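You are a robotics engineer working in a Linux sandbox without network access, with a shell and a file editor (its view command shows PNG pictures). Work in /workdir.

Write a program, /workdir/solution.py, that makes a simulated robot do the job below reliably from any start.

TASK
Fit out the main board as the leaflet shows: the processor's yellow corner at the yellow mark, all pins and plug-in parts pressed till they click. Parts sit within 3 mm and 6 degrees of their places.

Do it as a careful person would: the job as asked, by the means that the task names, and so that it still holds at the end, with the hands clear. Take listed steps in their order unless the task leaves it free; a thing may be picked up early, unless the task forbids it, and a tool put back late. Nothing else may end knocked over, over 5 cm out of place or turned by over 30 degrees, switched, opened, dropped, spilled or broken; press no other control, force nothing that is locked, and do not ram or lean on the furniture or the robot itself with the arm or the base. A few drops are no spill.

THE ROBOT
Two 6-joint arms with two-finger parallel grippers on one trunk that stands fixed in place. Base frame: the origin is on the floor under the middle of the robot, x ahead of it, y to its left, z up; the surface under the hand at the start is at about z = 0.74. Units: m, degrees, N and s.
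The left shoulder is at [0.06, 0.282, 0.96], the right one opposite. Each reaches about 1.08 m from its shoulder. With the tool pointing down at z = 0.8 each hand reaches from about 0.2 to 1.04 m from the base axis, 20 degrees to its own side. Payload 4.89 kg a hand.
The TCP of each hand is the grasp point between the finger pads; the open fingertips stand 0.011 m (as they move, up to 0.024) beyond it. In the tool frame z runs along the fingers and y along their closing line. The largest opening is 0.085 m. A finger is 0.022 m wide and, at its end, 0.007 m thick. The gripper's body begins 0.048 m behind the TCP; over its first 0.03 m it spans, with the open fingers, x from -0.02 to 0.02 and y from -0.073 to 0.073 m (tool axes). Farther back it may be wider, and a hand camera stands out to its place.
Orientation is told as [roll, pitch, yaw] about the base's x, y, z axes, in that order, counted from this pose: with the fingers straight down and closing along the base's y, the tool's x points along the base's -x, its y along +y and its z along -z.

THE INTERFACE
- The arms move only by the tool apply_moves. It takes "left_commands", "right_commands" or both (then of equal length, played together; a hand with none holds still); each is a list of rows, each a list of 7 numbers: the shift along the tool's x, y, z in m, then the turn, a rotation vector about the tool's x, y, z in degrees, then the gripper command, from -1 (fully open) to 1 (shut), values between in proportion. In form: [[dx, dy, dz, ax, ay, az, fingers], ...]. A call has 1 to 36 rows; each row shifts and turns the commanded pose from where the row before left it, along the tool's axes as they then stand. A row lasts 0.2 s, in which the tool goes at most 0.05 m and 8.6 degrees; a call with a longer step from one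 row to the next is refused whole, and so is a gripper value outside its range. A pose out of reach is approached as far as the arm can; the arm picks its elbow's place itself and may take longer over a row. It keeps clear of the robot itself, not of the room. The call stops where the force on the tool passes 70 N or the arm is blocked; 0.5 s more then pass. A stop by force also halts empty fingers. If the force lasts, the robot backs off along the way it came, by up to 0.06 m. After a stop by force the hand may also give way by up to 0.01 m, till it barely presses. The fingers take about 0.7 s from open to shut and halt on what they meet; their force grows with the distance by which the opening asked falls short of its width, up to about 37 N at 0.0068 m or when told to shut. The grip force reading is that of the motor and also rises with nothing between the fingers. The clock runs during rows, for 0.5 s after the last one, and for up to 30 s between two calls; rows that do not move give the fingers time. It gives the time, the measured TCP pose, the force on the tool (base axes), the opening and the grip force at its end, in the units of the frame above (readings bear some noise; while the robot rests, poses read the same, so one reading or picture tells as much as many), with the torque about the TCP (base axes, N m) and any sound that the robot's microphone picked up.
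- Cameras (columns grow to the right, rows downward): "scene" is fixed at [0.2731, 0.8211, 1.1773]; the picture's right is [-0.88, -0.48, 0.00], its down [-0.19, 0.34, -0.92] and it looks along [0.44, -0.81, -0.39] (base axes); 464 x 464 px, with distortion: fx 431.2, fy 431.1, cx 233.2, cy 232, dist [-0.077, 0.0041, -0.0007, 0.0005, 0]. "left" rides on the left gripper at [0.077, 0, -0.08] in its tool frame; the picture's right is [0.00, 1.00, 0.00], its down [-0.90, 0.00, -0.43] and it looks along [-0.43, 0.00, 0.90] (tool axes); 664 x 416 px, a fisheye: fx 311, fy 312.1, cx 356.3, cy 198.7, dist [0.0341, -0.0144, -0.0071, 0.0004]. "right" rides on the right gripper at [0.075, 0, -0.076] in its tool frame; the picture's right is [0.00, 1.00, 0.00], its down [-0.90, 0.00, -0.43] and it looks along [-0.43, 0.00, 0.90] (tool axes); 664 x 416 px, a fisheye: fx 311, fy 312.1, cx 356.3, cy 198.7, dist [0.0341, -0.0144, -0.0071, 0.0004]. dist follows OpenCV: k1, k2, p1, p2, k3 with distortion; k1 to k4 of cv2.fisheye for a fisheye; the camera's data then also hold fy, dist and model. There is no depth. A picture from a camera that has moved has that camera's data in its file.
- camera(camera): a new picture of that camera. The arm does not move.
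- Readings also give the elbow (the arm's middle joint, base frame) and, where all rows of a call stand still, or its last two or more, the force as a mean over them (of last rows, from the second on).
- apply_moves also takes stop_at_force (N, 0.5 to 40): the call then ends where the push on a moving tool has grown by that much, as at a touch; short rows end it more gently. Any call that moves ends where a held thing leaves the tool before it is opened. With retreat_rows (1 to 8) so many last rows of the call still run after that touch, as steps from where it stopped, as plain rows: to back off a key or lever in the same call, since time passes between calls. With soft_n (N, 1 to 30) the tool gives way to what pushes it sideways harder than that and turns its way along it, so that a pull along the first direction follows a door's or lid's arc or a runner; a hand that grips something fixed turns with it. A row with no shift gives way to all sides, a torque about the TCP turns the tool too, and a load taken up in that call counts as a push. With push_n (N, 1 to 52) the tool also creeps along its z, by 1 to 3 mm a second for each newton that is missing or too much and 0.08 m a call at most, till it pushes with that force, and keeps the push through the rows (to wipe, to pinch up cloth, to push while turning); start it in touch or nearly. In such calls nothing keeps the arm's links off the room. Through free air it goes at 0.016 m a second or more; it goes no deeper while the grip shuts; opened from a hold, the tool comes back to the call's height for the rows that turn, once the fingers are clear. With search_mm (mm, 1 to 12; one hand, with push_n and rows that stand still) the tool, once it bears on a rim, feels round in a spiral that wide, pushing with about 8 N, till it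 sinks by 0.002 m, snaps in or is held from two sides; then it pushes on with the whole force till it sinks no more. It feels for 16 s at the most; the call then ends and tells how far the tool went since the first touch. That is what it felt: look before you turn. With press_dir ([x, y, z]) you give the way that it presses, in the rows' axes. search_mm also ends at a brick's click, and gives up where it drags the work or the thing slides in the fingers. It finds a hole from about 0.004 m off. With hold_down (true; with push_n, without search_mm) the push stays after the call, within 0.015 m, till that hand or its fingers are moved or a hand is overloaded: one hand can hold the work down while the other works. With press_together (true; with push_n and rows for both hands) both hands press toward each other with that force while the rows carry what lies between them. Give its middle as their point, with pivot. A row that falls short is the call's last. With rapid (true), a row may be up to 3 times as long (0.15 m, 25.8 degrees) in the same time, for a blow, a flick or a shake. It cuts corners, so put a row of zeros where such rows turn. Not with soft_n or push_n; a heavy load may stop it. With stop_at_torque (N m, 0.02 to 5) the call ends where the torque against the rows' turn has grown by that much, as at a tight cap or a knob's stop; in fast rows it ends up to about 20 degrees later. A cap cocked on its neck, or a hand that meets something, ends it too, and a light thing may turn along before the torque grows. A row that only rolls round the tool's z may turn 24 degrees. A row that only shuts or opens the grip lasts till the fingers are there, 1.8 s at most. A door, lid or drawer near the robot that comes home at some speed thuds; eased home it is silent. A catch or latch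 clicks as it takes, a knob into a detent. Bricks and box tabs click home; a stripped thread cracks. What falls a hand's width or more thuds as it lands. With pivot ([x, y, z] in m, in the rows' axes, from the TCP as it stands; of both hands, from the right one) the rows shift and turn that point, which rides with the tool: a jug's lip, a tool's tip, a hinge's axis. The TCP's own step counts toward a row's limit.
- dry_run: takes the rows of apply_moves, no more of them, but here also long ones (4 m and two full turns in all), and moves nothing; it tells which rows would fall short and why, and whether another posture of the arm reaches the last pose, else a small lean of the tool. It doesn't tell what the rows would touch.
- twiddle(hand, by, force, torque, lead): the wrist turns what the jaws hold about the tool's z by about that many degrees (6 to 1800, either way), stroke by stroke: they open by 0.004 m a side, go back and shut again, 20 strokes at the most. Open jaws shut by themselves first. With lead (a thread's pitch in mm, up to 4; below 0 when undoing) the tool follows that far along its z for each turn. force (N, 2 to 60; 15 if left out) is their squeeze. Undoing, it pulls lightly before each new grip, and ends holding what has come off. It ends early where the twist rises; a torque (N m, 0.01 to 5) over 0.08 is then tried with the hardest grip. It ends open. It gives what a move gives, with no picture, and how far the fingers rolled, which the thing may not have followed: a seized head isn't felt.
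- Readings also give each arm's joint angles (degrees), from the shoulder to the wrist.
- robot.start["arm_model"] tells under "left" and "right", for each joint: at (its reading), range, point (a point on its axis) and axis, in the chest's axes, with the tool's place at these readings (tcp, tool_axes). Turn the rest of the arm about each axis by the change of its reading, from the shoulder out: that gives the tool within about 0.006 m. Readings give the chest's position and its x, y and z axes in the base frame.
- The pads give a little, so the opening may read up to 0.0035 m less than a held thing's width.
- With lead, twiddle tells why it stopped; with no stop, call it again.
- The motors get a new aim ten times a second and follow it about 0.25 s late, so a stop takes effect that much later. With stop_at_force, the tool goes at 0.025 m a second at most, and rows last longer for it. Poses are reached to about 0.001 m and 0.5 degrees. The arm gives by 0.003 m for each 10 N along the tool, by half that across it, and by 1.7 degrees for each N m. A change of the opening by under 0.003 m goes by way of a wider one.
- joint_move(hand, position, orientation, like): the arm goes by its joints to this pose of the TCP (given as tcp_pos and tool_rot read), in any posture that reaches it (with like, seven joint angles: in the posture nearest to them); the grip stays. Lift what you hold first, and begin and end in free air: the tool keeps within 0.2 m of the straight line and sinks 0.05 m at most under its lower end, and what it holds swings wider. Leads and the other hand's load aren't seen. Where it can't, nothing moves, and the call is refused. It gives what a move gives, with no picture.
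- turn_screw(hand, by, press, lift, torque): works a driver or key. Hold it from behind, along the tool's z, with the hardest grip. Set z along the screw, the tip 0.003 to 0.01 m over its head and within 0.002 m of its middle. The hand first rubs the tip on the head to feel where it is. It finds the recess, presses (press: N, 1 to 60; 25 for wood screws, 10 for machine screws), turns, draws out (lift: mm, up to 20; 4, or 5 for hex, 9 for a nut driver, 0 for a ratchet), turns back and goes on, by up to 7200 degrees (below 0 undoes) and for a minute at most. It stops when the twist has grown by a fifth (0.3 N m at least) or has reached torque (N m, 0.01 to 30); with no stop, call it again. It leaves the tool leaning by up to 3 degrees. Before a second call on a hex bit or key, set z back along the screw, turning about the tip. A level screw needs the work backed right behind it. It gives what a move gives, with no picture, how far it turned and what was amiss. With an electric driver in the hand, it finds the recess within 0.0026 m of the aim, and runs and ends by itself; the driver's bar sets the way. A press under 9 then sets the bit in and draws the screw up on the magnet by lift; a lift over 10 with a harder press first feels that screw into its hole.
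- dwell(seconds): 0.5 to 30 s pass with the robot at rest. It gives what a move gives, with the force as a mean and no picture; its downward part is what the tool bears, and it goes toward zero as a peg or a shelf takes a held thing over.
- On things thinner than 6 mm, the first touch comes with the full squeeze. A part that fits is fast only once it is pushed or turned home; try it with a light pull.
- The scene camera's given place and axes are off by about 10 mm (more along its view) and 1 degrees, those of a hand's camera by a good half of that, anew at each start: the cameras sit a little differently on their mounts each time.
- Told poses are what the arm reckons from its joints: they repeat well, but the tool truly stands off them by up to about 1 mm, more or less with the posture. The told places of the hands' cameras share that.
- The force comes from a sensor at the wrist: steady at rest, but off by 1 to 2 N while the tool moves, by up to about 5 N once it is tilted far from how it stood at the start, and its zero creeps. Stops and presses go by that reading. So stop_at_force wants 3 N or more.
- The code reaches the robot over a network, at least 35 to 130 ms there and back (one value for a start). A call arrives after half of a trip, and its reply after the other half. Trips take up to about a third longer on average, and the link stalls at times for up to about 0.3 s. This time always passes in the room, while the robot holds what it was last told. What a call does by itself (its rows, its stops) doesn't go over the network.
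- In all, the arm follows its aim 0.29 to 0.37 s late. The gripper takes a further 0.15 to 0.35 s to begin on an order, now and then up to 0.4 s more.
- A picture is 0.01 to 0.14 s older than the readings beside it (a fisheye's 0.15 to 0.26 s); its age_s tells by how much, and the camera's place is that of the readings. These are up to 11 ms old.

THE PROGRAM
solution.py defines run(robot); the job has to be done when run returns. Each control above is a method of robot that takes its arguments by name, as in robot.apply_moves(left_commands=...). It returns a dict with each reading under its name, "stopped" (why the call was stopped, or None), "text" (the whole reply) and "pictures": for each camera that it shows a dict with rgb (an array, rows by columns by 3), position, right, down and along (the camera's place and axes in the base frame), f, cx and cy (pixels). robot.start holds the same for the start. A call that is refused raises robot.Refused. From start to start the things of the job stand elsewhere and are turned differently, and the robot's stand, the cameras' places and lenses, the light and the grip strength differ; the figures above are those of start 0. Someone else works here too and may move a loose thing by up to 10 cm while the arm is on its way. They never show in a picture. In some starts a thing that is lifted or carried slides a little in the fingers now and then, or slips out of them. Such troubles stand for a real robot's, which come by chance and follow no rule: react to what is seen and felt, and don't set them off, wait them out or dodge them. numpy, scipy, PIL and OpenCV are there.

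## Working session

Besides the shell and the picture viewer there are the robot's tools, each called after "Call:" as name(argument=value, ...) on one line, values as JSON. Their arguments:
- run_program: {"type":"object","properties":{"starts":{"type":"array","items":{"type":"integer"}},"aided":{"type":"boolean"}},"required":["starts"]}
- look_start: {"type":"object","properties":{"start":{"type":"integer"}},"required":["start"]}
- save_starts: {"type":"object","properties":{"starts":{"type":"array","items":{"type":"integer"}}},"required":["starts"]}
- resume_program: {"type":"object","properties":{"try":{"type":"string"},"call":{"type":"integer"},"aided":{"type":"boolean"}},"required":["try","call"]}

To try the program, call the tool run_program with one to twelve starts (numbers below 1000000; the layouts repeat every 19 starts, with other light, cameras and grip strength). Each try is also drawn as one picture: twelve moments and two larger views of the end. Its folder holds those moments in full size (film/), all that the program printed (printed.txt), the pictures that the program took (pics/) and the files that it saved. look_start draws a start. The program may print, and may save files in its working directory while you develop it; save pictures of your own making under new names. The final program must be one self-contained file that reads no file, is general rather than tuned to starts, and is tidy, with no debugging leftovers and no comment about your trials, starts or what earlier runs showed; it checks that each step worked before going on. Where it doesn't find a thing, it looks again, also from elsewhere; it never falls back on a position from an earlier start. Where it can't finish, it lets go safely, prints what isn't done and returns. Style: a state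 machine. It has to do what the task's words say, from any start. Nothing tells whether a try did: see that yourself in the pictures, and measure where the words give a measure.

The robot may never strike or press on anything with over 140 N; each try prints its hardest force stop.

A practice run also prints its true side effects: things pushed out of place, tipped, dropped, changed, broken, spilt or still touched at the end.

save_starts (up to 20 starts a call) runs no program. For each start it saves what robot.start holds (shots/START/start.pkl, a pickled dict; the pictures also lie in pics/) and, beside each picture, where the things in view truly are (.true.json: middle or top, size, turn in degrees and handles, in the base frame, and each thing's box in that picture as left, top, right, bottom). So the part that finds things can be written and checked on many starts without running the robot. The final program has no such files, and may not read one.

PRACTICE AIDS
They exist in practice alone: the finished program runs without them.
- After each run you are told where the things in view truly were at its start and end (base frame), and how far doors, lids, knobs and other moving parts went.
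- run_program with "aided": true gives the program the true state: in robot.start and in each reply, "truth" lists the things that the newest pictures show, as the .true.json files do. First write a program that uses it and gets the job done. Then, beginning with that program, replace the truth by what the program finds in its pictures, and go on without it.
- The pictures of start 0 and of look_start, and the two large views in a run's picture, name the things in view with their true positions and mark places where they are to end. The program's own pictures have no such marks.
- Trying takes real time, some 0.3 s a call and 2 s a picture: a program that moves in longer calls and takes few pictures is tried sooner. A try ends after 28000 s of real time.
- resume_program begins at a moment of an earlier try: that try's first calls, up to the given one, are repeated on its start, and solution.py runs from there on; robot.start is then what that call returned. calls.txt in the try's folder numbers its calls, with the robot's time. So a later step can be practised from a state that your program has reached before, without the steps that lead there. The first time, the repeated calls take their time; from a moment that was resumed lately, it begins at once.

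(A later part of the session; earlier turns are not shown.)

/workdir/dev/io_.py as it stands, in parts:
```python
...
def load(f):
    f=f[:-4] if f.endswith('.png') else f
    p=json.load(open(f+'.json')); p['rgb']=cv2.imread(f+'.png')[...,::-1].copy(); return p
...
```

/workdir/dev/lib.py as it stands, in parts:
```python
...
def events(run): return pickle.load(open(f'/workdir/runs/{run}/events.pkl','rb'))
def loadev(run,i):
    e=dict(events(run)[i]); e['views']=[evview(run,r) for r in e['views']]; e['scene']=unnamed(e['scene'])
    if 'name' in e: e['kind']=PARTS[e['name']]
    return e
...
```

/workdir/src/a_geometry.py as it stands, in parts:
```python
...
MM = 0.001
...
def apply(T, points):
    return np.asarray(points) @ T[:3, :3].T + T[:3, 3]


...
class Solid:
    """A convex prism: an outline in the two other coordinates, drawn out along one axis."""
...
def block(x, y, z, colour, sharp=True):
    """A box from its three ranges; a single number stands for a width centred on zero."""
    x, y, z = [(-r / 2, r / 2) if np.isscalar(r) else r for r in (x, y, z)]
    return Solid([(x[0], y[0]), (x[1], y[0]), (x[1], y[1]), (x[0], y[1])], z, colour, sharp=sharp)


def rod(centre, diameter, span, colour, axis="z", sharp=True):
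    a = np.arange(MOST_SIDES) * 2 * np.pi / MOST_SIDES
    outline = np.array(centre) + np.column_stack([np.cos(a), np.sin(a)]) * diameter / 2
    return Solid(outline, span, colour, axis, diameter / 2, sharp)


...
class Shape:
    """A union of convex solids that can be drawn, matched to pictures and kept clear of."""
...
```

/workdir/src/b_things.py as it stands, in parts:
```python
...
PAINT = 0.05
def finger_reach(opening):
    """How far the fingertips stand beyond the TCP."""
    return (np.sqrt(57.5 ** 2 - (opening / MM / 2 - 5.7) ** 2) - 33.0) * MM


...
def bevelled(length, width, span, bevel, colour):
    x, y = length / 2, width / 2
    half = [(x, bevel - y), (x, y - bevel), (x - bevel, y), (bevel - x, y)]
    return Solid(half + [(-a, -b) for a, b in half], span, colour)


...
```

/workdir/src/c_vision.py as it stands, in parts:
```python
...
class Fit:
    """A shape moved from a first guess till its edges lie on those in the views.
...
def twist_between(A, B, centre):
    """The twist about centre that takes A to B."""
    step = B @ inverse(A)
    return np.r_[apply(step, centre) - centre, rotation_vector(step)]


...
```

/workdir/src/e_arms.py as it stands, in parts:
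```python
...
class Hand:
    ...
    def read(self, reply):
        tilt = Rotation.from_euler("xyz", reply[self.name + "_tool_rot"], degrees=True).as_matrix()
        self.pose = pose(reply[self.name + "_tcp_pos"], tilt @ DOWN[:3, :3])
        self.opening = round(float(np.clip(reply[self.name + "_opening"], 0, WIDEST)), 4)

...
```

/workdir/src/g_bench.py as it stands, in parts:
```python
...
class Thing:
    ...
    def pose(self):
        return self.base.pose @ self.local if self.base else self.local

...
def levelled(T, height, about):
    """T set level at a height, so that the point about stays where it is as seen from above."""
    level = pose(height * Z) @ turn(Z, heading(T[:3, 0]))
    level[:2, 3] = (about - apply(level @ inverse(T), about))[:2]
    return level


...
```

```bash
cd /workdir; cat exp/log.py exp/subset.py; sed -n 150,195p dev/lib.py; cat dev/ev.py dev/lg.sh dev/plans.py dev/par.sh; ls runs
```

```text
import os,pickle,time,traceback,resource
class Dev:
    out=None; clock=0.0; calls=0; events=[]; job=None; truth=None; crops=[]
def P(*a): print('%7.1f #%d'%(Dev.clock,Dev.calls),*a,file=Dev.out,flush=True)
def f1(v): return '('+' '.join('%.1f'%x for x in np.ravel(v))+')'
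def d6(A,B,c=None):
    c=A[:3,3] if c is None else c; t=twist_between(A,B,c); return f1(t[:3]*1e3)+f1(np.degrees(t[3:]))
def shape_name(sh):
    for n,k in PARTS.items():
        if k.shape is sh: return n
    for n,s in dict(ROOM=ROOM,LEAFLET=LEAFLET,BOARD=BOARD,T0=TRAYS[0],T1=TRAYS[1]).items():
        if s is sh: return n
    return 2*(sh.solids[0].span[0]+0.1*MM)
def named(sc): return [(shape_name(s),T) for s,T in sc]
def vrec(v): return dict(call=v.call,hand=v.hand,tool=v.tool,opening=v.opening,others=named(v.others),mount=v.lens.mount)
def gdesc(g,T):
    t=T@g['tool']; tip=apply(g['tool'],(0,0,finger_reach(g['width'])))*1e3
    return 'w%.0f tip(%.0f,%.0f,%.0f) v%.1f t%.0f g%.1f s%.1f c%.1f'%(g['width']*1e3,*tip,g['cover']*1e3,np.degrees(np.arccos(min(1,-t[2,2]))),g['gap']*1e3,g['shortfall']*1e3,g['cost'])
class Tap:
    def __init__(s,r): s.r=r; s.start=r.start; s.Refused=r.Refused
    def apply_moves(s,**k):
        Dev.calls+=1; r=s.r.apply_moves(**k); Dev.clock=r['clock']; Dev.last=r; return r
    def camera(s,**k):
        Dev.calls+=1; r=s.r.camera(**k); Dev.truth=r.get('truth'); return r
def wrap(cls,name):
    def deco(f):
        old=getattr(cls,name); setattr(cls,name,lambda *a,**k:f(old,*a,**k))
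    return deco
@wrap(Rig,'picture')
def _(old,rig,hand):
    v=old(rig,hand); v.call=Dev.calls; v.hand=hand.name; return v
@wrap(Rig,'send')
def _(old,rig,hand,rows,**o):
    a=hand.pose; op=hand.opening; st=old(rig,hand,rows,**o); heard=re.findall(r'heard:.*',Dev.last['text']); t=Dev.job.task
    if st or heard or o or abs(op-hand.opening)>0.0003:
        w=''
        if t.part is not None and t.step[1] and Dev.job.calibrated and hand.load and o: w='at '+d6(Dev.job.target,t.part.pose)
        P('    ',hand.name[0],len(rows),{k:v for k,v in o.items() if k!='press_dir'},'moved',f1((hand.pose-a)[:3,3]*1e3),w,'F',f1(Dev.last[hand.name+'_contact_force']),'op %.1f/%.1f'%(Dev.last[hand.name+'_opening']*1e3,hand.asked*1e3),(st or '')[:150].replace('the force on the tool changed by as much as was asked','TOUCH').replace('; the commanded pose is now the measured one',''),heard or '')
    return st
@wrap(Rig,'move')
def _(old,rig,hand,way,*a,**k):
    old(rig,hand,way,*a,**k)
    if distance_between(hand.pose,way[-1])>0.002: P('     off by',d6(way[-1],hand.pose))
def event(tag,part,views,T,before,**k):
    b=Dev.job.bench; sc=b.scene(part)
    f=Fit(part.shape,T,views,(1e-3,)*6,sc,(2,))
    Dev.events.append(dict(tag=tag,name=part.kind.name,pose=T,before=before,views=[vrec(v) for v in views],scene=named(sc),clock=Dev.clock,calls=Dev.calls,score=f.score,**k))
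    tr=''
    if Dev.truth:
        c=apply(T,part.shape.middle); n={'cooler':'finned cooler','switch':'start button block','buzzer':'beeper'}.get(part.kind.name,part.kind.name); L=[t for t in Dev.truth if t['name']==n and 'centre' in t]
        if L: t=min(L,key=lambda t:np.linalg.norm(c-t['centre'])); tr=' truth%s tilt %.0f/%s'%(f1((t['centre']-c)*1e3),np.degrees(np.arccos(min(1,T[2,2]))),t.get('tilt'))
    return 'ev%d score %.2f/%.0f%s'%(len(Dev.events)-1,f.score,f.seen,tr)
@wrap(Bench,'sight')
def _(old,b,part,views):
    A=part.pose; ok=old(b,part,views); P('   sight',ok,'held' if part.base else '',d6(A,part.pose,apply(A,part.shape.middle)),event('sight',part,views,part.pose,A,ok=ok)); return ok
@wrap(Bench,'seek')
def _(old,b,kind,views,c):
    p=old(b,kind,views,c); P('   seek',f1(c*1e3),p and (f1(p.middle*1e3),event('seek',p,views,p.pose,p.pose))); return p
@wrap(Bench,'anchor')
def _(old,b,views,c):
    A=b.board.pose; r=old(b,views,c); P('   anchor',d6(A,b.board.pose,c),[d6(v.tool,w.tool,c) for v in views for w in r if w.call==v.call],'elev',[int(np.degrees(np.arcsin(unit(v.eye-c)[2]))) for v in views],'dist',[int(1e3*np.linalg.norm(v.eye-c)) for v in views]); return r
@wrap(Bench,'measure_load')
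def _(old,b,hand,views):
    p=hand.load; A=p.pose; ok=old(b,hand,views); P('   load',ok,d6(A,p.pose),event('load',p,views,p.pose,A,ok=ok,tool=hand.pose,opening=hand.opening)); return ok
@wrap(Bench,'measure_fitted')
def _(old,b,part,seat,views):
    f=old(b,part,seat,views); x=misplacement(part.kind,f.pose,seat); P('   fitted',part.kind.name,'beside %.1f height %.1f tilt %.1f'%(x[0]*1e3,x[1]*1e3,x[2]),d6(seat,f.pose),event('fitted',part,views,f.pose,seat)); return f
@wrap(Bench,'take_stock')
def _(old,b,views,wanted):
    old(b,views,wanted); P('   stock',len(views),'views; missing',[n for n in set(wanted) if len(b.loose(PARTS[n]))<wanted.count(n)],'mounts',[d6(h.lens.told,h.lens.mount) for h in Dev.job.rig.hands])
    Dev.events.append(dict(tag='stock',views=[vrec(v) for v in views],scene=named(b.scene()),clock=Dev.clock,calls=Dev.calls))
@wrap(Job,'make_plan')
def _(old,j,hands):
    p=old(j,hands); P('   plan',p and '%s %.1f [%s]%s'%(p.hand.name,p.cost,gdesc(p.grip,j.task.part.pose),'' if p.taken is None else ' HO [%s]'%gdesc(p.taken,j.target))); return p
for _s in State:
    if _s is not State.DONE:
        def _w(old,j,_s=_s):
            P('==' if _s is State.CHOOSE else ' ',_s.name,j.setback if _s is State.RECOVER else '','%s cpu %.0f mem %.0f'%(j.undone[:1],time.process_time(),resource.getrusage(0).ru_maxrss/1e3) if _s is State.CHOOSE else gdesc(j.task.grip,j.target) if _s is State.ALIGN else gdesc(j.task.plan.taken,j.target) if _s is State.HAND_OVER else '')
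            if _s is State.CHOOSE: pickle.dump(Dev.events,open('events.pkl','wb'))
            r=old(j)
            if _s is State.GIVE_UP and j.calibrated and j.undone and j.task.step[1]:
                P('SKIPPED',j.task.step); STEPS.remove(j.task.step); return State.CHOOSE
            return r
        wrap(Job,_s.name.lower())(_w)
def run(robot):
    Dev.out=open('log.txt','w'); t0=time.time(); Dev.job=Job(Tap(robot))
    try: Dev.job.run()
    except Exception: P(traceback.format_exc()); print(traceback.format_exc()[-400:])
    pickle.dump(Dev.events,open('events.pkl','wb'))
    P('END real %.0f cpu %.0f mem %.0f'%(time.time()-t0,time.process_time(),resource.getrusage(resource.RUSAGE_SELF).ru_maxrss/1e3))
SUBSETS={1:[0,1,2,3],5:[0,1,2,3],3:[16,17],8:[17,16],16:[6,7,8,9],6:[6,7,8,9],0:[10,11,14],12:[12,13,15]}
_n=int(os.getcwd().split('start')[-1]); _keep=[STEPS[i] for i in SUBSETS[_n]]
STEPS[:]=_keep+[s for s in STEPS if s not in _keep]
@wrap(Job,'choose')
def _(old,j):
    if j.undone[0] not in _keep: pickle.dump(Dev.events,open('events.pkl','wb')); return State.FINISH
    return old(j)
    for v in vs: handfix(v)
    return vs
SHAPES={n:k.shape for n,k in PARTS.items()}
def truescene(s,V,B):
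    tr=struth(s); g=lambda n:[t for t in tr if t['name']==n]
    M=pose((MATXY[s][0]-.003,MATXY[s][1],TABLE_Z))
    a=g('security module')[0]; m=g('memory card')[0]; p=g('processor')[0]
    T1=pose((*a['centre'][:2],0.744))@turn(Z,a['yaw'])@shift(0,52); T2=pose((*p['centre'][:2],0.744))@turn(Z,m['yaw'])@shift(52.3,-67.5)
    sc=[(ROOM,M),(LEAFLET,M@shift(178)),(BOARD,B),(TRAYS[0],T1),(TRAYS[1],T2)]
    for T,H in ((T1,HOLDERS[0][2:6]),(T2,HOLDERS[1][:3])):
        sc+=[(SHAPES[n],T@shift(*p)@turn(Z,y)) for n,p,y in H]
    return sc
def shape_of(n):
    if not isinstance(n,str): return hand_shape(round(float(n),4))
    return SHAPES.get(n) or dict(ROOM=ROOM,LEAFLET=LEAFLET,BOARD=BOARD,T0=TRAYS[0],T1=TRAYS[1])[n]
def unnamed(sc): return [(shape_of(n),T) for n,T in sc]
_L={}
def runlens(run,h):
    if (run,h) not in _L:
        p=json.load(open(f'/workdir/runs/{run}/pics/000_{h}.json')); p['rgb']=np.zeros((416,664,3)); _L[run,h]=Lens(p,np.eye(4))
    return _L[run,h]
@functools.lru_cache(None)
def picfiles(run):
    fs=sorted((f for f in glob.glob(f'/workdir/runs/{run}/pics/*.png') if '/000_' not in f),key=lambda f:int(os.path.basename(f).split('_')[0]))
    cs=[int(l.split()[0]) for l in open(f'/workdir/runs/{run}/calls.txt') if l.split()[-1:]==['camera']]
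    return dict(zip(cs,fs))
def evview(run,r):
    l=runlens(run,r['hand']); l.mount=r['mount']
    v=View(cv2.imread(picfiles(run)[r['call']])[...,::-1].copy(),l,r['tool'],r['opening'],unnamed(r['others'])); v.hand=r['hand']; v.call=r['call']; return v
def events(run): return pickle.load(open(f'/workdir/runs/{run}/events.pkl','rb'))
def loadev(run,i):
    e=dict(events(run)[i]); e['views']=[evview(run,r) for r in e['views']]; e['scene']=unnamed(e['scene'])
    if 'name' in e: e['kind']=PARTS[e['name']]
    return e
def evpics(run,i,half=None,size=400,extra=False,T=None):
    e=loadev(run,i); sh=e['kind'].shape; T=e['pose'] if T is None else T; c=apply(T,sh.middle)
    return [draw(v,[(sh,T)]+(e['scene'][1:5] if extra else []),c,half or sh.radius*1.2+0.005,size,around=e['scene'],text=f'{run[4:]} ev{i} {e["tag"]} #{v.call}{v.hand[0]}') for v in e['views']]
def evhands(e,start=0):
    """Hand objects in the state of an event's first view"""
    st=pickle.load(open(f'/workdir/shots/{start}/start.pkl','rb')); H={h:Hand(h,st) for h in('left','right')}; v=e['views'][0]
    a=H[v.hand]; b=H['left' if v.hand=='right' else 'right']; a.pose,a.opening,a.lens=v.tool,v.opening,v.lens; a.asked=a.opening
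    b.pose=v.others[0][1]; b.opening=b.asked=round(2*(v.others[0][0].solids[0].span[0]+0.1*MM),4)
    for w in e['views']:
        if w.hand==b.name: b.lens=w.lens
    if e['tag']=='load': a.load=Thing(e['kind'].shape,e['pose'],e['kind']); a.load.put(e['pose'],a); a.asked=0
    return a,b
# python3 dev/ev.py RUN:ev[,ev] ... [half=mm] [size=px] [cols=n] [x]
exec(open('/workdir/dev/lib.py').read())
o=dict(a.split('=') for a in sys.argv[1:] if '=' in a); ims=[]
for a in sys.argv[1:]:
    if ':' in a:
        run,l=a.split(':')
        for i in l.split(','): ims+=evpics(run,int(i),float(o.get('half',0))*MM,int(o.get('size',380)),'x' in sys.argv)
save('ev.png',tile(ims,int(o.get('cols',4))))
#!/bin/bash
# dev/lg.sh RUNDIR [from] [to]
sed -n "${2:-7},${3:-\$}p" /workdir/runs/$1/log.txt | sed "s/; the commanded[^[]*//; s/stopped in row//; s/(right hand)://; s/(left hand)://; s/'stop_at_force'/saf/; s/  */ /g" | cut -c1-${W:-170} | grep -v "anchor\| CARRY\|RELEASE\| VERIFY\| LOOK\|APPROACH\| PICK\| SEAT\|off by"
exec(open('/workdir/dev/lib.py').read())
st=pickle.load(open('/workdir/shots/0/start.pkl','rb')); H=[Hand(n,st) for n in('left','right')]
def desc(g,T):
    t=T@g['tool']; tip=apply(g['tool'],(0,0,finger_reach(g['width'])))*1e3
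    return 'w%.0f tip(%.0f,%.0f,%.0f) t%.0f%s g%.1f s%.1f c%.1f'%(g['width']*1e3,*tip,np.degrees(np.arccos(min(1,-t[2,2]))),'u' if t[2,0]<-0.2 else '',g['gap']*1e3,g['shortfall']*1e3,g['cost'])
for s in map(int,[a for a in sys.argv[1:] if a!='-v']):
    r=pickle.load(open(f'/workdir/dev/layout{s}.pkl','rb')); B=r['board']; t00=time.time()
    fixed=[(ROOM,r['room']),(LEAFLET,r['leaflet']),(BOARD,B),(TRAYS[0],r['trays'][0]),(TRAYS[1],r['trays'][1])]
    r0=Relief(fixed); loose=[[n,settled(SHAPES[n],T[None],r0)[0] if 'card' in n and 'mem' not in n else T] for n,T,m in r['parts'] if m>0.25]; out=[]
    for name,xyz in STEPS:
        k=PARTS[name]; seat=B@shift(*xyz); best=None; t0=time.time(); seats=None
        for th in [l for l in loose if l[0]==name]:
            rel=Relief(fixed+[(SHAPES[l[0]],l[1]) for l in loose if l is not th])
            if seats is None: seats={h:seatings(h,k,grips_of(k),seat,rel) for h in H}
            picks={h:pickings(h,k,th[1],rel) for h in H}
            p=best_plan(H,k,picks,seats,rel)
            if best is None or p and (best[0] is None or p.cost<best[0].cost): best=(p,th,picks)
        if best is None: out.append(name+' MISSING'); continue
        p,th,picks=best
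        if p is None: txt='%s NOPLAN pick %.1f seat %.1f'%(name,min(x['cost'].min() for x in picks.values()),min(x['cost'].min() for x in seats.values()))
        else:
            txt='%s %s %.1f [%s]'%(name,p.hand.name[0],p.cost,desc(p.grip,th[1]))
            if p.taken is not None: txt+=' HO [%s] room %.1f'%(desc(p.taken,seat),hand_over_room(p.grip,p.taken)*1e3)
            else:
                g=p.grip.copy().reshape(1); txt+=' -> [%s]'%desc(seatings(p.hand,k,g,seat,rel)[0],seat)
        if '-v' in sys.argv: print('  ',txt,'%.1fs'%(time.time()-t0))
        elif p is None: out.append(txt)
        elif p.cost>13 or p.taken is not None: out.append('%s %.0f%s'%(name,p.cost,'H' if p.taken is not None else ''))
        loose=[l for l in loose if l is not th]; fixed.append((k.shape,seat))
    print(s,'%.0fs'%(time.time()-t00),'; '.join(out),flush=True)
#!/bin/bash
python3 $1 0 1 2 3 4 5 6 7 8 9 > /tmp/o1 2>&1 & python3 $1 10 11 12 13 14 15 16 17 18 > /tmp/o2 2>&1; wait; cat /tmp/o1 /tmp/o2
002_start1
003_start0
004_start0
005_start6
005_start9
006_start6
007_start0
007_start1
007_start2
007_start3
007_start4
007_start5
007_start6
007_start7
007_start8
007_start9
008_start10
008_start11
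008_start12
008_start13
008_start14
008_start15
008_start16
008_start17
008_start18
009_start1
009_start18
009_start4
009_start5
010_start1
010_start18
011_start1
012_start1
012_start18
013_start0
013_start1
013_start12
013_start16
013_start3
013_start5
013_start6
013_start8
mock_start1
mock_start5
mock_start8
```

```bash
cd /workdir; cat > /tmp/t3.py <<'E'
exec(open('/workdir/dev/lib.py').read())
def f1(v): return '('+' '.join('%4.1f'%x for x in np.ravel(v))+')'
for run in sorted(glob.glob('/workdir/runs/013_*')):
    run=os.path.basename(run)
    for i,e in enumerate(events(run)):
        if e['tag']!='load': continue
        e=loadev(run,i); pads=e['tool']@pose((finger_reach(e['opening'])-6*MM)*Z); sh=e['kind'].shape; out=[]
        for slack in ((1,0.7,1,1,1.2,1),(3,1,3,2.5,6,3)):
            f=Fit(sh,e['before'],e['views'],slack,e['scene'],(7,4,2) if slack[0]>2 else (4,2),pads[:3,3],pads[:3,:3])
            t=twist_between(e['before'],f.pose,pads[:3,3]); R=pads[:3,:3].T
            out.append('%.2f %s%s sd%s'%(f.score,f1(R@t[:3]*1e3),f1(np.degrees(R@t[3:])),f1((np.sqrt(np.diag(f.doubt))*slack)[3:5])))
        print(run[9:],i,e['name'][:8],'n%.0f'%f.seen,'|'.join(out))
E
python3 /tmp/t3.py
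```

```text
0 2 coin cel n17 0.26 (-1.1  0.0 -0.4)(-0.0 -0.2  0.0) sd( 1.0  1.2)|0.28 (-1.3  0.0 -0.4)(-0.1 -0.8  0.2) sd( 2.4  5.8)
0 5 disk mod n100 0.57 (-0.9 -0.1  0.2)( 0.2  0.1  0.2) sd( 0.5  0.5)|0.57 (-1.0 -0.2  0.2)( 0.1  0.4  1.0) sd( 0.5  0.6)
0 8 memory c n446 0.57 (-0.7 -0.1  0.5)( 0.4  0.7  0.1) sd( 0.4  0.1)|0.57 (-0.7 -0.2  0.6)( 0.5  0.8  0.1) sd( 0.4  0.1)
1 2 processo n239 0.52 (-0.6  0.5  0.3)( 1.0  0.1  0.2) sd( 0.5  0.4)|0.52 (-0.7  0.5  0.3)( 1.6  0.3  0.2) sd( 0.6  0.4)
1 5 cooler n1019 0.65 (-0.5  0.1  0.1)( 0.3  0.1 -0.1) sd( 0.1  0.1)|0.65 (-0.5  0.1  0.1)( 0.3  0.1 -0.1) sd( 0.1  0.1)
1 8 push pin n69 0.44 (-0.2  0.0 -0.2)( 0.3 -1.0  0.0) sd( 0.5  0.7)|0.45 (-0.1  0.1 -0.1)( 0.4 -1.9  0.0) sd( 0.7  0.8)
1 12 push pin n64 0.29 (-0.3 -0.0  0.9)( 0.0  0.5  0.0) sd( 1.0  0.7)|0.30 (-1.1 -0.0  2.3)( 0.1  1.1  0.6) sd( 2.4  0.8)
1 13 push pin n75 0.45 ( 0.7 -0.3 -2.6)( 0.5  0.9 -0.0) sd( 0.6  0.6)|0.57 ( 1.2  0.1 -3.4)( 1.2 -0.0  0.0) sd( 0.7  0.6)
12 2 boot sti n35 0.40 ( 0.0  0.2 -1.7)(-0.1 -0.5 -0.4) sd( 0.9  0.7)|0.50 ( 1.3  0.3 -1.9)(-0.7 -4.6 -0.6) sd( 1.7  0.8)
12 3 boot sti n44 0.55 ( 0.2 -0.2 -0.4)( 0.1  0.0 -0.1) sd( 0.9  0.6)|0.54 ( 0.4 -0.1 -0.6)( 0.7 -0.2  0.2) sd( 1.5  0.7)
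12 6 security n51 0.41 (-0.6 -0.1 -0.6)( 0.2 -0.2 -0.3) sd( 0.6  0.9)|0.43 ( 0.6  0.0 -0.3)( 0.4  3.4 -0.2) sd( 0.8  1.4)
12 7 security n51 0.43 (-0.0  0.1 -0.1)( 0.3 -0.1 -0.0) sd( 0.7  1.0)|0.44 (-1.0  0.2  0.3)( 0.9 -4.2  0.1) sd( 0.9  1.3)
12 8 security n52 0.50 ( 0.1 -0.1 -0.4)(-0.2  0.5  0.1) sd( 0.7  0.9)|0.48 ( 0.1 -0.4 -0.4)(-1.5  1.3  0.5) sd( 0.9  1.2)
12 11 memory c n423 0.52 (-0.6 -0.3  0.7)( 0.7  0.2 -0.0) sd( 0.4  0.1)|0.53 (-0.6 -0.3  0.8)( 0.9  0.2 -0.0) sd( 0.5  0.1)
16 2 narrow h n356 0.60 (-0.6  0.2  0.3)( 0.5 -0.3 -0.1) sd( 0.5  0.2)|0.60 (-0.6  0.1  0.3)( 0.6 -0.3 -0.1) sd( 0.5  0.2)
16 5 square h n472 0.66 (-1.1  0.0  0.6)( 0.4 -0.1 -0.0) sd( 0.3  0.3)|0.66 (-1.1  0.0  0.6)( 0.5 -0.1 -0.0) sd( 0.3  0.3)
16 8 switch n110 0.46 (-0.3 -0.6  0.4)(-0.3  0.6 -0.3) sd( 0.8  0.8)|0.49 (-0.4 -0.4  0.5)(-0.5  1.4 -0.2) sd( 1.0  0.7)
16 11 buzzer n46 0.43 (-0.2 -0.2  0.4)( 0.1  0.5  0.0) sd( 1.0  1.0)|0.43 (-0.3 -0.2 -0.4)( 0.1  2.5 -0.0) sd( 2.4  2.4)
16 12 buzzer n64 0.39 ( 0.1 -0.2 -0.1)( 0.5 -0.3  0.2) sd( 0.8  1.0)|0.39 ( 0.2 -0.1 -0.0)( 1.2 -1.8  0.6) sd( 1.3  1.7)
3 2 sound ca n255 0.52 (-0.8 -0.6 -0.2)( 1.4  0.2  0.3) sd( 0.3  0.2)|0.52 (-1.0 -0.4  0.3)( 2.5  0.0  0.8) sd( 0.3  0.1)
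3 3 sound ca n199 0.54 (-0.1  0.0  0.2)(-0.2 -0.4 -0.1) sd( 0.3  0.2)|0.54 (-0.1 -0.0  0.2)(-0.3 -0.4 -0.1) sd( 0.3  0.2)
3 10 network  n415 0.36 ( 0.3  0.5 -0.4)( 1.3 -0.5 -0.6) sd( 0.2  0.2)|0.36 ( 0.3  0.6 -0.4)( 1.5 -0.5 -0.6) sd( 0.2  0.2)
3 11 network  n324 0.37 (-0.2 -0.1  1.4)(-0.1  0.2  0.3) sd( 0.2  0.2)|0.37 (-0.2 -0.2  1.4)(-0.2  0.2  0.3) sd( 0.2  0.2)
5 2 processo n202 0.54 (-0.2  0.1  0.5)( 0.1  0.2  0.1) sd( 0.4  0.4)|0.54 (-0.2  0.1  0.5)( 0.2  0.3  0.1) sd( 0.5  0.4)
5 5 cooler n1129 0.61 (-0.5  0.0  0.7)( 0.2 -0.2  0.0) sd( 0.1  0.1)|0.61 (-0.5  0.0  0.7)( 0.2 -0.2  0.0) sd( 0.1  0.1)
5 16 push pin n58 0.42 (-0.1 -0.1 -0.1)( 0.0 -0.1  0.2) sd( 1.0  0.7)|0.42 (-0.2 -0.1 -0.1)( 0.1  0.0  0.5) sd( 2.5  1.0)
5 17 push pin n82 0.48 (-0.4  0.4 -0.4)(-0.2  0.8 -0.2) sd( 0.7  0.4)|0.49 (-0.4  0.4 -0.4)(-0.3  1.0 -0.6) sd( 1.0  0.5)
5 21 push pin n104 0.52 (-0.3 -0.1  0.9)( 0.0  0.1  0.3) sd( 1.0  0.7)|0.53 (-0.6 -0.1  1.3)( 0.1  0.9  0.3) sd( 2.4  1.0)
5 26 push pin n109 0.51 ( 0.1  0.0 -0.3)(-0.0  1.0  0.0) sd( 1.0  0.7)|0.51 (-0.0  0.1  0.3)(-0.1  2.1 -0.1) sd( 2.5  0.8)
5 27 push pin n90 0.44 (-0.1 -0.3 -0.8)( 0.4  0.2  0.0) sd( 0.6  0.7)|0.45 (-0.4 -0.1 -0.8)( 0.8  1.4 -0.0) sd( 0.7  0.9)
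6 2 narrow h n337 0.56 (-1.0 -0.2  0.2)(-0.1 -0.0 -0.1) sd( 0.5  0.2)|0.57 (-1.1 -0.2  0.3)(-0.3 -0.1 -0.1) sd( 0.5  0.2)
6 5 square h n336 0.60 (-0.7 -0.1  0.1)( 0.2 -0.1  0.3) sd( 0.4  0.3)|0.60 (-0.7 -0.1  0.2)( 0.2 -0.1  0.3) sd( 0.5  0.3)
6 8 switch n139 0.61 (-0.0 -0.1  0.4)(-1.0 -0.1 -0.1) sd( 0.6  0.7)|0.62 ( 0.0 -0.1  0.4)(-1.3 -0.2 -0.3) sd( 0.7  1.0)
6 9 switch n79 0.43 ( 0.1  0.0 -0.8)( 0.2  0.3  0.1) sd( 0.8  0.8)|0.43 ( 0.0  0.2 -0.8)( 0.5  0.7  0.5) sd( 1.2  1.2)
6 12 buzzer n70 0.43 (-0.7 -0.3  0.3)( 0.1  0.4 -0.0) sd( 0.7  0.9)|0.42 (-0.8 -0.4  0.3)( 0.1  1.1 -0.4) sd( 1.0  1.2)
8 2 network  n340 0.42 ( 0.3  0.9 -0.4)( 1.6  0.0  0.1) sd( 0.2  0.1)|0.42 ( 0.3  0.9 -0.4)( 1.7 -0.0  0.1) sd( 0.2  0.1)
8 3 network  n349 0.36 (-0.3  0.3 -0.3)( 0.0 -0.1  0.7) sd( 0.2  0.2)|0.37 (-0.3  0.3 -0.3)( 0.0 -0.2  0.7) sd( 0.2  0.2)
```

```bash
cd /workdir; python3 dev/ev.py 013_start12:2,3,4,7 half=32 size=400 cols=4; W=200 dev/lg.sh 013_start12 7 45
```

```text
 78.2 #49 == CHOOSE [('boot stick', (-99, -47, 0.7))] cpu 48 mem 396
 78.2 #49 plan left 3.8 [w16 tip(0,0,20) t2 g6.5 s0.0 c2.6]
 114.6 #52 l 3 {} moved (0.1 0.0 0.1) F (-1.9 1.3 0.4) op 29.0/29.0 
 122.9 #55 sight True held (-0.3 -0.5 2.0)(-2.0 -0.0 1.6) ev1 score 0.49/103 truth(0.1 0.3 1.1) tilt 1/0
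 122.9 #55 plan left 3.8 [w16 tip(0,0,20) t1 g6.5 s0.0 c2.5]
 128.6 #57 l 9 {saf: 5} moved (0.2 0.0 -40.0) F (-0.6 0.4 0.6) op 29.0/29.0 
 130.3 #58 l 3 {} moved (-0.3 0.1 -0.1) F (-0.3 0.3 0.3) op 15.8/0.0 
 132.3 #59 ALIGN w16 tip(0,-0,20) t0 g6.5 s0.0 c1.3
 138.6 #62 RECOVER the right camera has no free view 
 138.6 #62 ALIGN w16 tip(0,-0,20) t0 g6.5 s0.0 c1.3
 153.6 #67 load True (-0.6 0.8 2.1)(4.5 0.8 0.6) ev2 score 0.49/45 truth(0.5 0.9 -1.0) tilt 5/1
 153.6 #67 ALIGN w16 tip(0,-0,20) t0 g6.5 s0.0 c1.3
 156.3 #70 load True (0.4 -0.3 0.7)(0.2 -0.7 -0.1) ev3 score 0.53/47 truth(0.5 0.9 -1.8) tilt 1/6
 160.3 #72 l 9 {saf: 4} moved (-0.4 0.8 -3.0) at (-0.1 0.7 7.8)(0.1 -0.0 0.1) F (0.2 0.6 0.7) op 15.8/0.0 5 TOUCH
 162.5 #73 l 7 {'push_n': 13, 'soft_n': 2} moved (-0.1 0.0 -4.4) at (-0.0 0.6 3.4)(-0.1 -0.2 0.1) F (-0.4 0.3 8.5) op 15.8/0.0 ['heard: snap']
 164.9 #74 l 3 {} moved (0.0 0.0 0.0) F (0.0 0.5 0.3) op 28.7/28.8 
 167.3 #77 fitted boot stick beside 1.2 height 1.0 tilt 2.8 (-0.2 1.1 1.0)(-2.8 -0.1 0.9) ev4 score 0.65/82 truth(0.3 -0.4 0.7) tilt 3/6
 167.3 #77 == CHOOSE [('security module', (-59, -79, 0.7))] cpu 61 mem 401
 167.3 #77 plan left 2.9 [w6 tip(0,-0,12) t2 g6.5 s0.0 c1.8]
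 174.9 #80 l 3 {} moved (0.1 -0.1 0.0) F (-1.6 1.2 0.8) op 19.5/19.4 
 178.9 #82 sight True held (-0.1 0.3 1.9)(-1.6 -1.2 -1.3) ev5 score 0.57/102 truth(0.5 0.2 0.5) tilt 0/0
 178.9 #82 plan left 2.9 [w6 tip(0,-0,12) t0 g6.5 s0.0 c1.7]
 184.1 #84 l 9 {saf: 5} moved (-0.1 -1.0 -35.3) F (0.3 0.3 0.9) op 19.5/19.4 
 185.9 #85 l 3 {} moved (0.0 0.0 0.0) F (0.1 0.4 0.8) op 6.3/0.0 
```

View /workdir/v/ev.png

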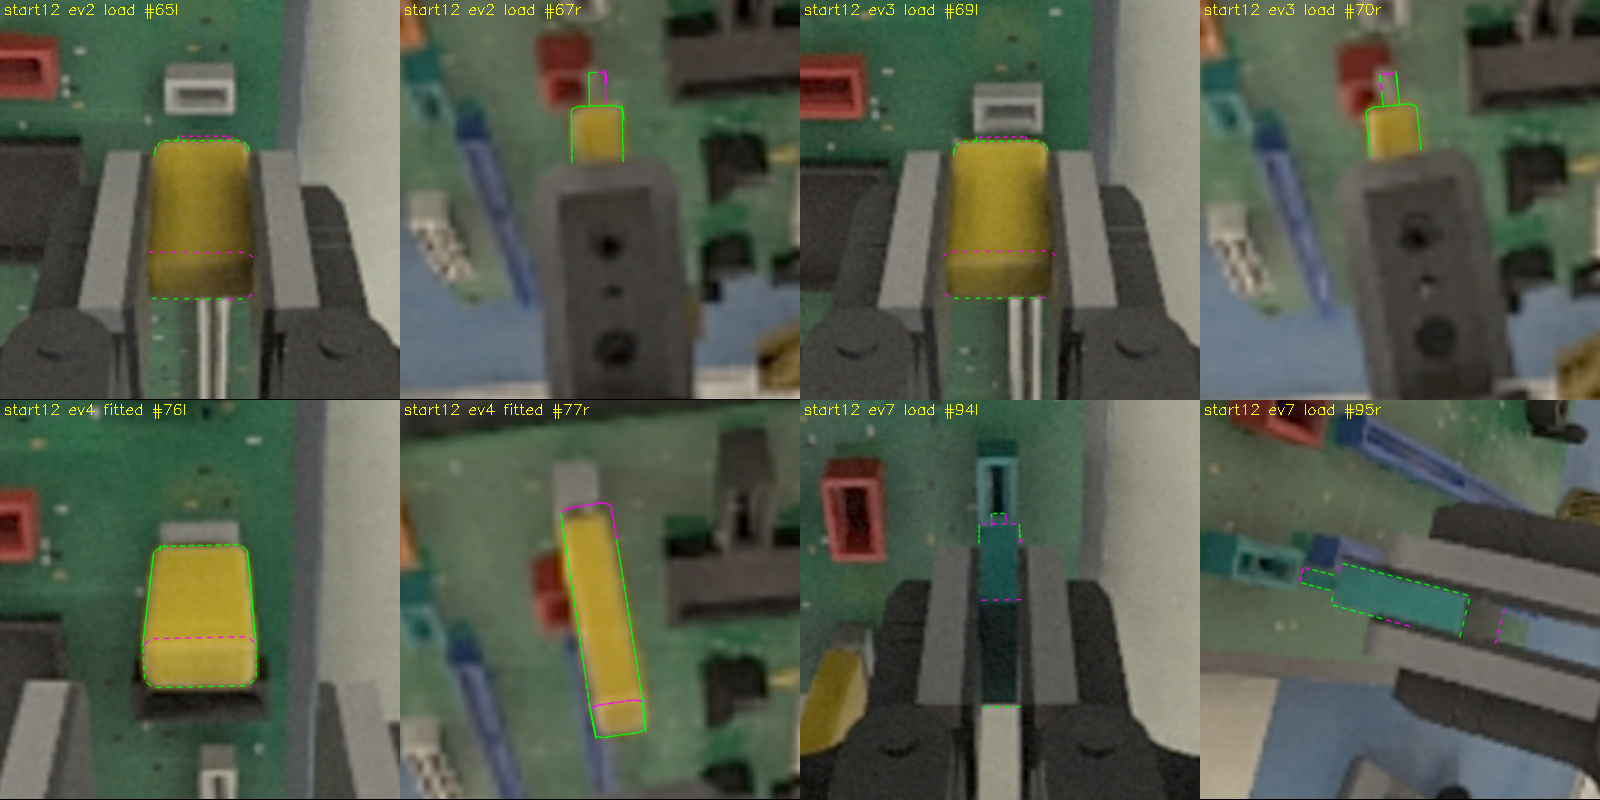

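```bash
cd /workdir; cat > /tmp/t4.py <<'E'
exec(open('/workdir/dev/lib.py').read())
def f1(v): return '('+' '.join('%4.1f'%x for x in np.ravel(v))+')'
def stick(b,b2,z0=7,z1=40):
    s=[block(9, 2.6, (0, z0), "silver"), bevelled(16, 8, (z0+b2, z1-b2), b, "yellow")]
    if b2:
        x=bevelled(8,z1-z0,(-8+b,8-b),b2,"yellow"); s.append(Solid(x.outline/MM+(0,(z0+z1)/2),(-8+b,8-b),"yellow","x"))
    return Shape(s,1.5)
for nm,sh in (('old',stick(1.2,0)),('ch1.2',stick(1.2,1.2)),('ch1.8',stick(1.6,1.8)),('short',stick(1.2,0,7.7,39.3)),('short2',stick(1.2,0,8.2,39.3))):
    print(nm)
    for i in (1,2,3,4):
        e=loadev('013_start12',i); out=[]
        for slack in ((2,1,2,1,1.2,1.2),(3,1,3,6,6,3)):
            g=e['before'] if i!=1 else levelled(e['before'],e['before'][2,3],e['before'][:3,3])
            f=Fit(sh,g,e['views'],slack,e['scene'],(7,4,2))
            t=twist_between(g,f.pose,apply(g,sh.middle))
            out.append('%.2f %s%s tilt %.1f'%(f.score,f1(t[:3]*1e3),f1(np.degrees(t[3:])),np.degrees(np.arccos(f.pose[2,2]))))
        print('  ',i,e['tag'],'n%.0f'%f.seen,'|'.join(out))
E
python3 /tmp/t4.py; python3 - <<'E'
import json,glob
for f in glob.glob('/workdir/shots/0/pics/*.true.json')[:1]:
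    d=json.load(open(f)); 
    for t in (d if isinstance(d,list) else d.get('things',d)): print({k:t[k] for k in t if k in('name','size')})
E
```

```text
old
   1 sight n119 0.49 (-1.1 -1.1  1.6)(-0.0 -0.1  0.3) tilt 0.1|0.53 (-0.5 -1.0  1.6)(-0.1 -1.2  4.1) tilt 1.2
   2 load n25 0.15 (-0.1  0.3 -0.2)( 0.3  0.0  0.1) tilt 0.3|0.33 (-0.6  0.1  0.7)( 3.4  0.9  0.1) tilt 3.6
   3 load n32 0.48 (-0.3 -0.1  0.2)( 0.1  0.1  0.0) tilt 0.2|0.56 (-0.3 -0.3  0.5)( 0.2 -2.0 -0.6) tilt 2.3
   4 fitted n84 0.62 (-0.3  1.8  1.8)(-1.6 -0.1  0.1) tilt 1.6|0.65 (-0.3  2.0  1.1)(-2.8 -0.0  0.9) tilt 2.8
ch1.2
   1 sight n159 0.59 (-0.8 -1.2  2.5)(-0.6 -0.5  1.6) tilt 0.8|0.62 (-0.7 -1.4  2.4)(-1.3 -0.2  1.6) tilt 1.4
   2 load n67 0.46 (-0.3  0.2  0.7)(-0.2  0.1  0.0) tilt 0.3|0.45 (-0.5  0.2  0.6)(-0.0  1.1  1.1) tilt 1.3
   3 load n37 0.47 (-0.4 -1.2  2.2)(-1.7  0.4 -0.1) tilt 1.7|0.62 (-0.3  0.1 -0.1)(-4.1 -2.5 -0.5) tilt 5.0
   4 fitted n120 0.73 (-0.3  1.7  2.0)(-3.9 -0.1  0.1) tilt 3.9|0.76 (-0.3  1.7  1.9)(-4.7 -0.1  0.6) tilt 4.7
ch1.8
   1 sight n184 0.64 (-0.8 -1.1  2.7)(-0.2  0.2  1.5) tilt 0.3|0.65 (-0.8 -1.1  2.7)(-0.3  0.1  2.3) tilt 0.4
   2 load n42 0.41 ( 0.6  0.1  0.3)(-0.1 -0.5  0.4) tilt 0.3|0.45 (-0.9  0.0  0.7)(-2.0 -2.8  0.6) tilt 3.3
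   3 load n39 0.63 ( 0.3 -0.6 -0.4)(-0.6 -0.2  0.2) tilt 0.9|0.60 ( 0.5 -0.1 -0.5)(-2.8 -0.0  0.5) tilt 2.9
   4 fitted n125 0.52 (-0.2  1.3  1.1)(-1.8 -0.1 -0.3) tilt 1.8|0.77 (-0.3  1.6  2.0)(-5.9 -0.1  0.5) tilt 5.9
short
   1 sight n102 0.54 (-0.7 -1.1  2.3)(-0.1 -0.7  0.5) tilt 0.7|0.55 (-0.6 -1.1  2.2)( 0.0 -0.8  2.4) tilt 0.8
   2 load n30 0.47 (-0.3 -0.2  0.8)( 0.4 -0.2 -0.0) tilt 0.4|0.52 (-1.0 -0.5  1.6)( 2.0 -0.8 -0.3) tilt 2.1
   3 load n24 0.50 ( 0.1 -0.1  0.3)(-1.2 -0.1 -0.1) tilt 1.4|0.54 (-0.0  0.6  0.1)(-5.6 -2.1 -0.4) tilt 6.1
   4 fitted n81 0.66 (-0.3  1.8  1.9)(-2.6 -0.1  0.1) tilt 2.6|0.70 (-0.3  1.7  1.8)(-3.8 -0.1  0.3) tilt 3.8
short2
   1 sight n101 0.57 (-0.9 -1.2  2.5)(-0.2 -0.8  0.6) tilt 0.8|0.57 (-0.8 -1.2  2.4)(-0.5 -0.7  0.6) tilt 0.8
   2 load n37 0.47 (-0.5 -0.2  0.9)( 0.6 -0.2  0.0) tilt 0.6|0.58 (-0.9 -0.3  1.1)( 1.2 -1.0  0.2) tilt 1.4
   3 load n24 0.47 ( 0.1 -0.2  0.2)(-1.8 -0.3 -0.1) tilt 1.9|0.61 (-0.4  0.2 -0.0)(-4.4 -3.2 -0.4) tilt 5.6
   4 fitted n82 0.67 (-0.3  1.8  1.7)(-2.9 -0.1  0.1) tilt 2.9|0.72 (-0.3  1.6  1.6)(-4.3 -0.1  0.3) tilt 4.3
{'name': 'main board', 'size': [0.244, 0.206, 0.038]}
{'name': 'processor', 'size': [0.038, 0.038, 0.005]}
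{'name': 'finned cooler', 'size': [0.087, 0.087, 0.034]}
{'name': 'push pin', 'size': [0.013, 0.013, 0.042]}
{'name': 'push pin', 'size': [0.013, 0.013, 0.042]}
{'name': 'push pin', 'size': [0.013, 0.013, 0.042]}
{'name': 'push pin', 'size': [0.013, 0.013, 0.042]}
{'name': 'memory card', 'size': [0.133, 0.004, 0.031]}
{'name': 'memory card', 'size': [0.133, 0.004, 0.031]}
{'name': 'sound card', 'size': [0.018, 0.099, 0.064]}
{'name': 'network card', 'size': [0.018, 0.075, 0.064]}
{'name': 'square heat sink', 'size': [0.028, 0.028, 0.02]}
{'name': 'narrow heat sink', 'size': [0.014, 0.05, 0.022]}
{'name': 'disk module', 'size': [0.024, 0.007, 0.04]}
{'name': 'security module', 'size': [0.02, 0.007, 0.028]}
{'name': 'boot stick', 'size': [0.016, 0.008, 0.04]}
```

```bash
cd /workdir; cat > /tmp/t5.py <<'E'
exec(open('/workdir/dev/lib.py').read())
def rounded(l,w,span,b,colour):
    if not b: return [block(l,w,span,colour)]
    h=span[1]-span[0]; x=bevelled(w,h,(0,1),b,colour)
    return [bevelled(l,w,(span[0]+b,span[1]-b),b,colour),Solid(x.outline/MM+(0,np.mean(span)),(b-l/2,l/2-b),colour,"x")]
def module(colour, width, height, tab, notch, label,b):
    return Shape(rounded(width,6.4,(7,height),b,colour)+[block((-tab / 2, notch - 1), 2.4, (0, 7), colour),
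                  block((notch + 1, tab / 2), 2.4, (0, 7), colour),
                  block(width - 4, (-3.2 - PAINT, -3.2), label, "white")], 1.5)
M={'boot stick':lambda b:Shape([block(9, 2.6, (0, 7), "silver")]+rounded(16,8,(7,40),b,'yellow'),1.5),
'disk module':lambda b:module("purple", 24, 40, 14, 3, (25.5, 35),b),'security module':lambda b:module("teal", 20, 28, 16, -3, (14.5, 24),b),
'switch':lambda b:Shape([block(12.9, 5.2, (0, 8), "black"), *rounded(19.6, 13.8, (8, 21.6),b, "red"),rod((0, 0), 9, (21.6, 23.5), "silver")], 1.5)}
for run in sorted(glob.glob('/workdir/runs/013_*')):
    run=os.path.basename(run)
    for i,e in enumerate(events(run)):
        if e.get('name') not in M: continue
        e=loadev(run,i); out=[]
        for b in (0,0.6,1.0,1.5,2.0):
            sh=M[e['name']](b); f=Fit(sh,e['pose'],e['views'],(2,2,2,4,4,3),e['scene'],(4,3,2))
            out.append('%.2f t%.1f'%(f.score,np.degrees(np.arccos(f.pose[2,2]))))
        print(e['name'][:6],run[9:],i,e['tag'],' | '.join(out))
E
python3 /tmp/t5.py | sort
```

```text
boot s 12 1 sight 0.51 t1.3 | 0.57 t1.2 | 0.58 t0.7 | 0.66 t1.1 | 0.68 t0.7
boot s 12 2 load 0.46 t3.6 | 0.56 t3.0 | 0.44 t3.3 | 0.48 t1.5 | 0.38 t1.4
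boot s 12 3 load 0.53 t1.2 | 0.51 t2.5 | 0.60 t3.1 | 0.61 t3.1 | 0.62 t2.4
boot s 12 4 fitted 0.62 t2.7 | 0.70 t3.5 | 0.74 t4.3 | 0.78 t5.4 | 0.76 t6.4
disk m 0 4 sight 0.66 t0.4 | 0.70 t0.2 | 0.68 t0.3 | 0.64 t1.6 | 0.56 t3.7
disk m 0 5 load 0.45 t1.3 | 0.53 t0.3 | 0.32 t0.3 | 0.40 t0.2 | 0.39 t2.8
disk m 0 6 fitted 0.66 t0.1 | 0.66 t0.7 | 0.66 t0.1 | 0.63 t0.3 | 0.57 t0.3
securi 12 5 sight 0.57 t0.8 | 0.65 t0.8 | 0.66 t1.2 | 0.61 t0.8 | 0.56 t1.0
securi 12 6 load 0.33 t5.0 | 0.59 t2.7 | 0.31 t4.2 | 0.14 t4.2 | 0.41 t3.6
securi 12 7 load 0.58 t2.0 | 0.58 t3.2 | 0.55 t5.1 | 0.47 t2.5 | 0.47 t3.4
securi 12 8 load 0.43 t2.0 | 0.36 t2.3 | 0.28 t1.3 | 0.35 t1.2 | 0.17 t1.8
securi 12 9 fitted 0.55 t1.2 | 0.59 t0.4 | 0.56 t1.2 | 0.57 t1.0 | 0.57 t2.3
switch 16 7 sight 0.61 t0.7 | 0.67 t1.4 | 0.61 t1.6 | 0.53 t1.1 | 0.44 t1.1
switch 16 8 load 0.46 t2.6 | 0.50 t4.9 | 0.48 t6.0 | 0.45 t2.5 | 0.43 t3.2
switch 16 9 fitted 0.54 t1.2 | 0.54 t2.6 | 0.53 t2.5 | 0.46 t1.3 | 0.41 t0.4
switch 6 10 fitted 0.53 t0.7 | 0.57 t2.0 | 0.55 t2.5 | 0.51 t1.5 | 0.44 t0.7
switch 6 7 sight 0.49 t90.1 | 0.57 t90.4 | 0.51 t89.9 | 0.44 t88.0 | 0.39 t86.3
switch 6 8 load 0.46 t46.9 | 0.36 t46.8 | 0.46 t45.0 | 0.30 t46.8 | 0.44 t46.1
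switch 6 9 load 0.36 t2.8 | 0.33 t1.8 | 0.51 t3.5 | 0.34 t1.7 | 0.30 t0.8
```

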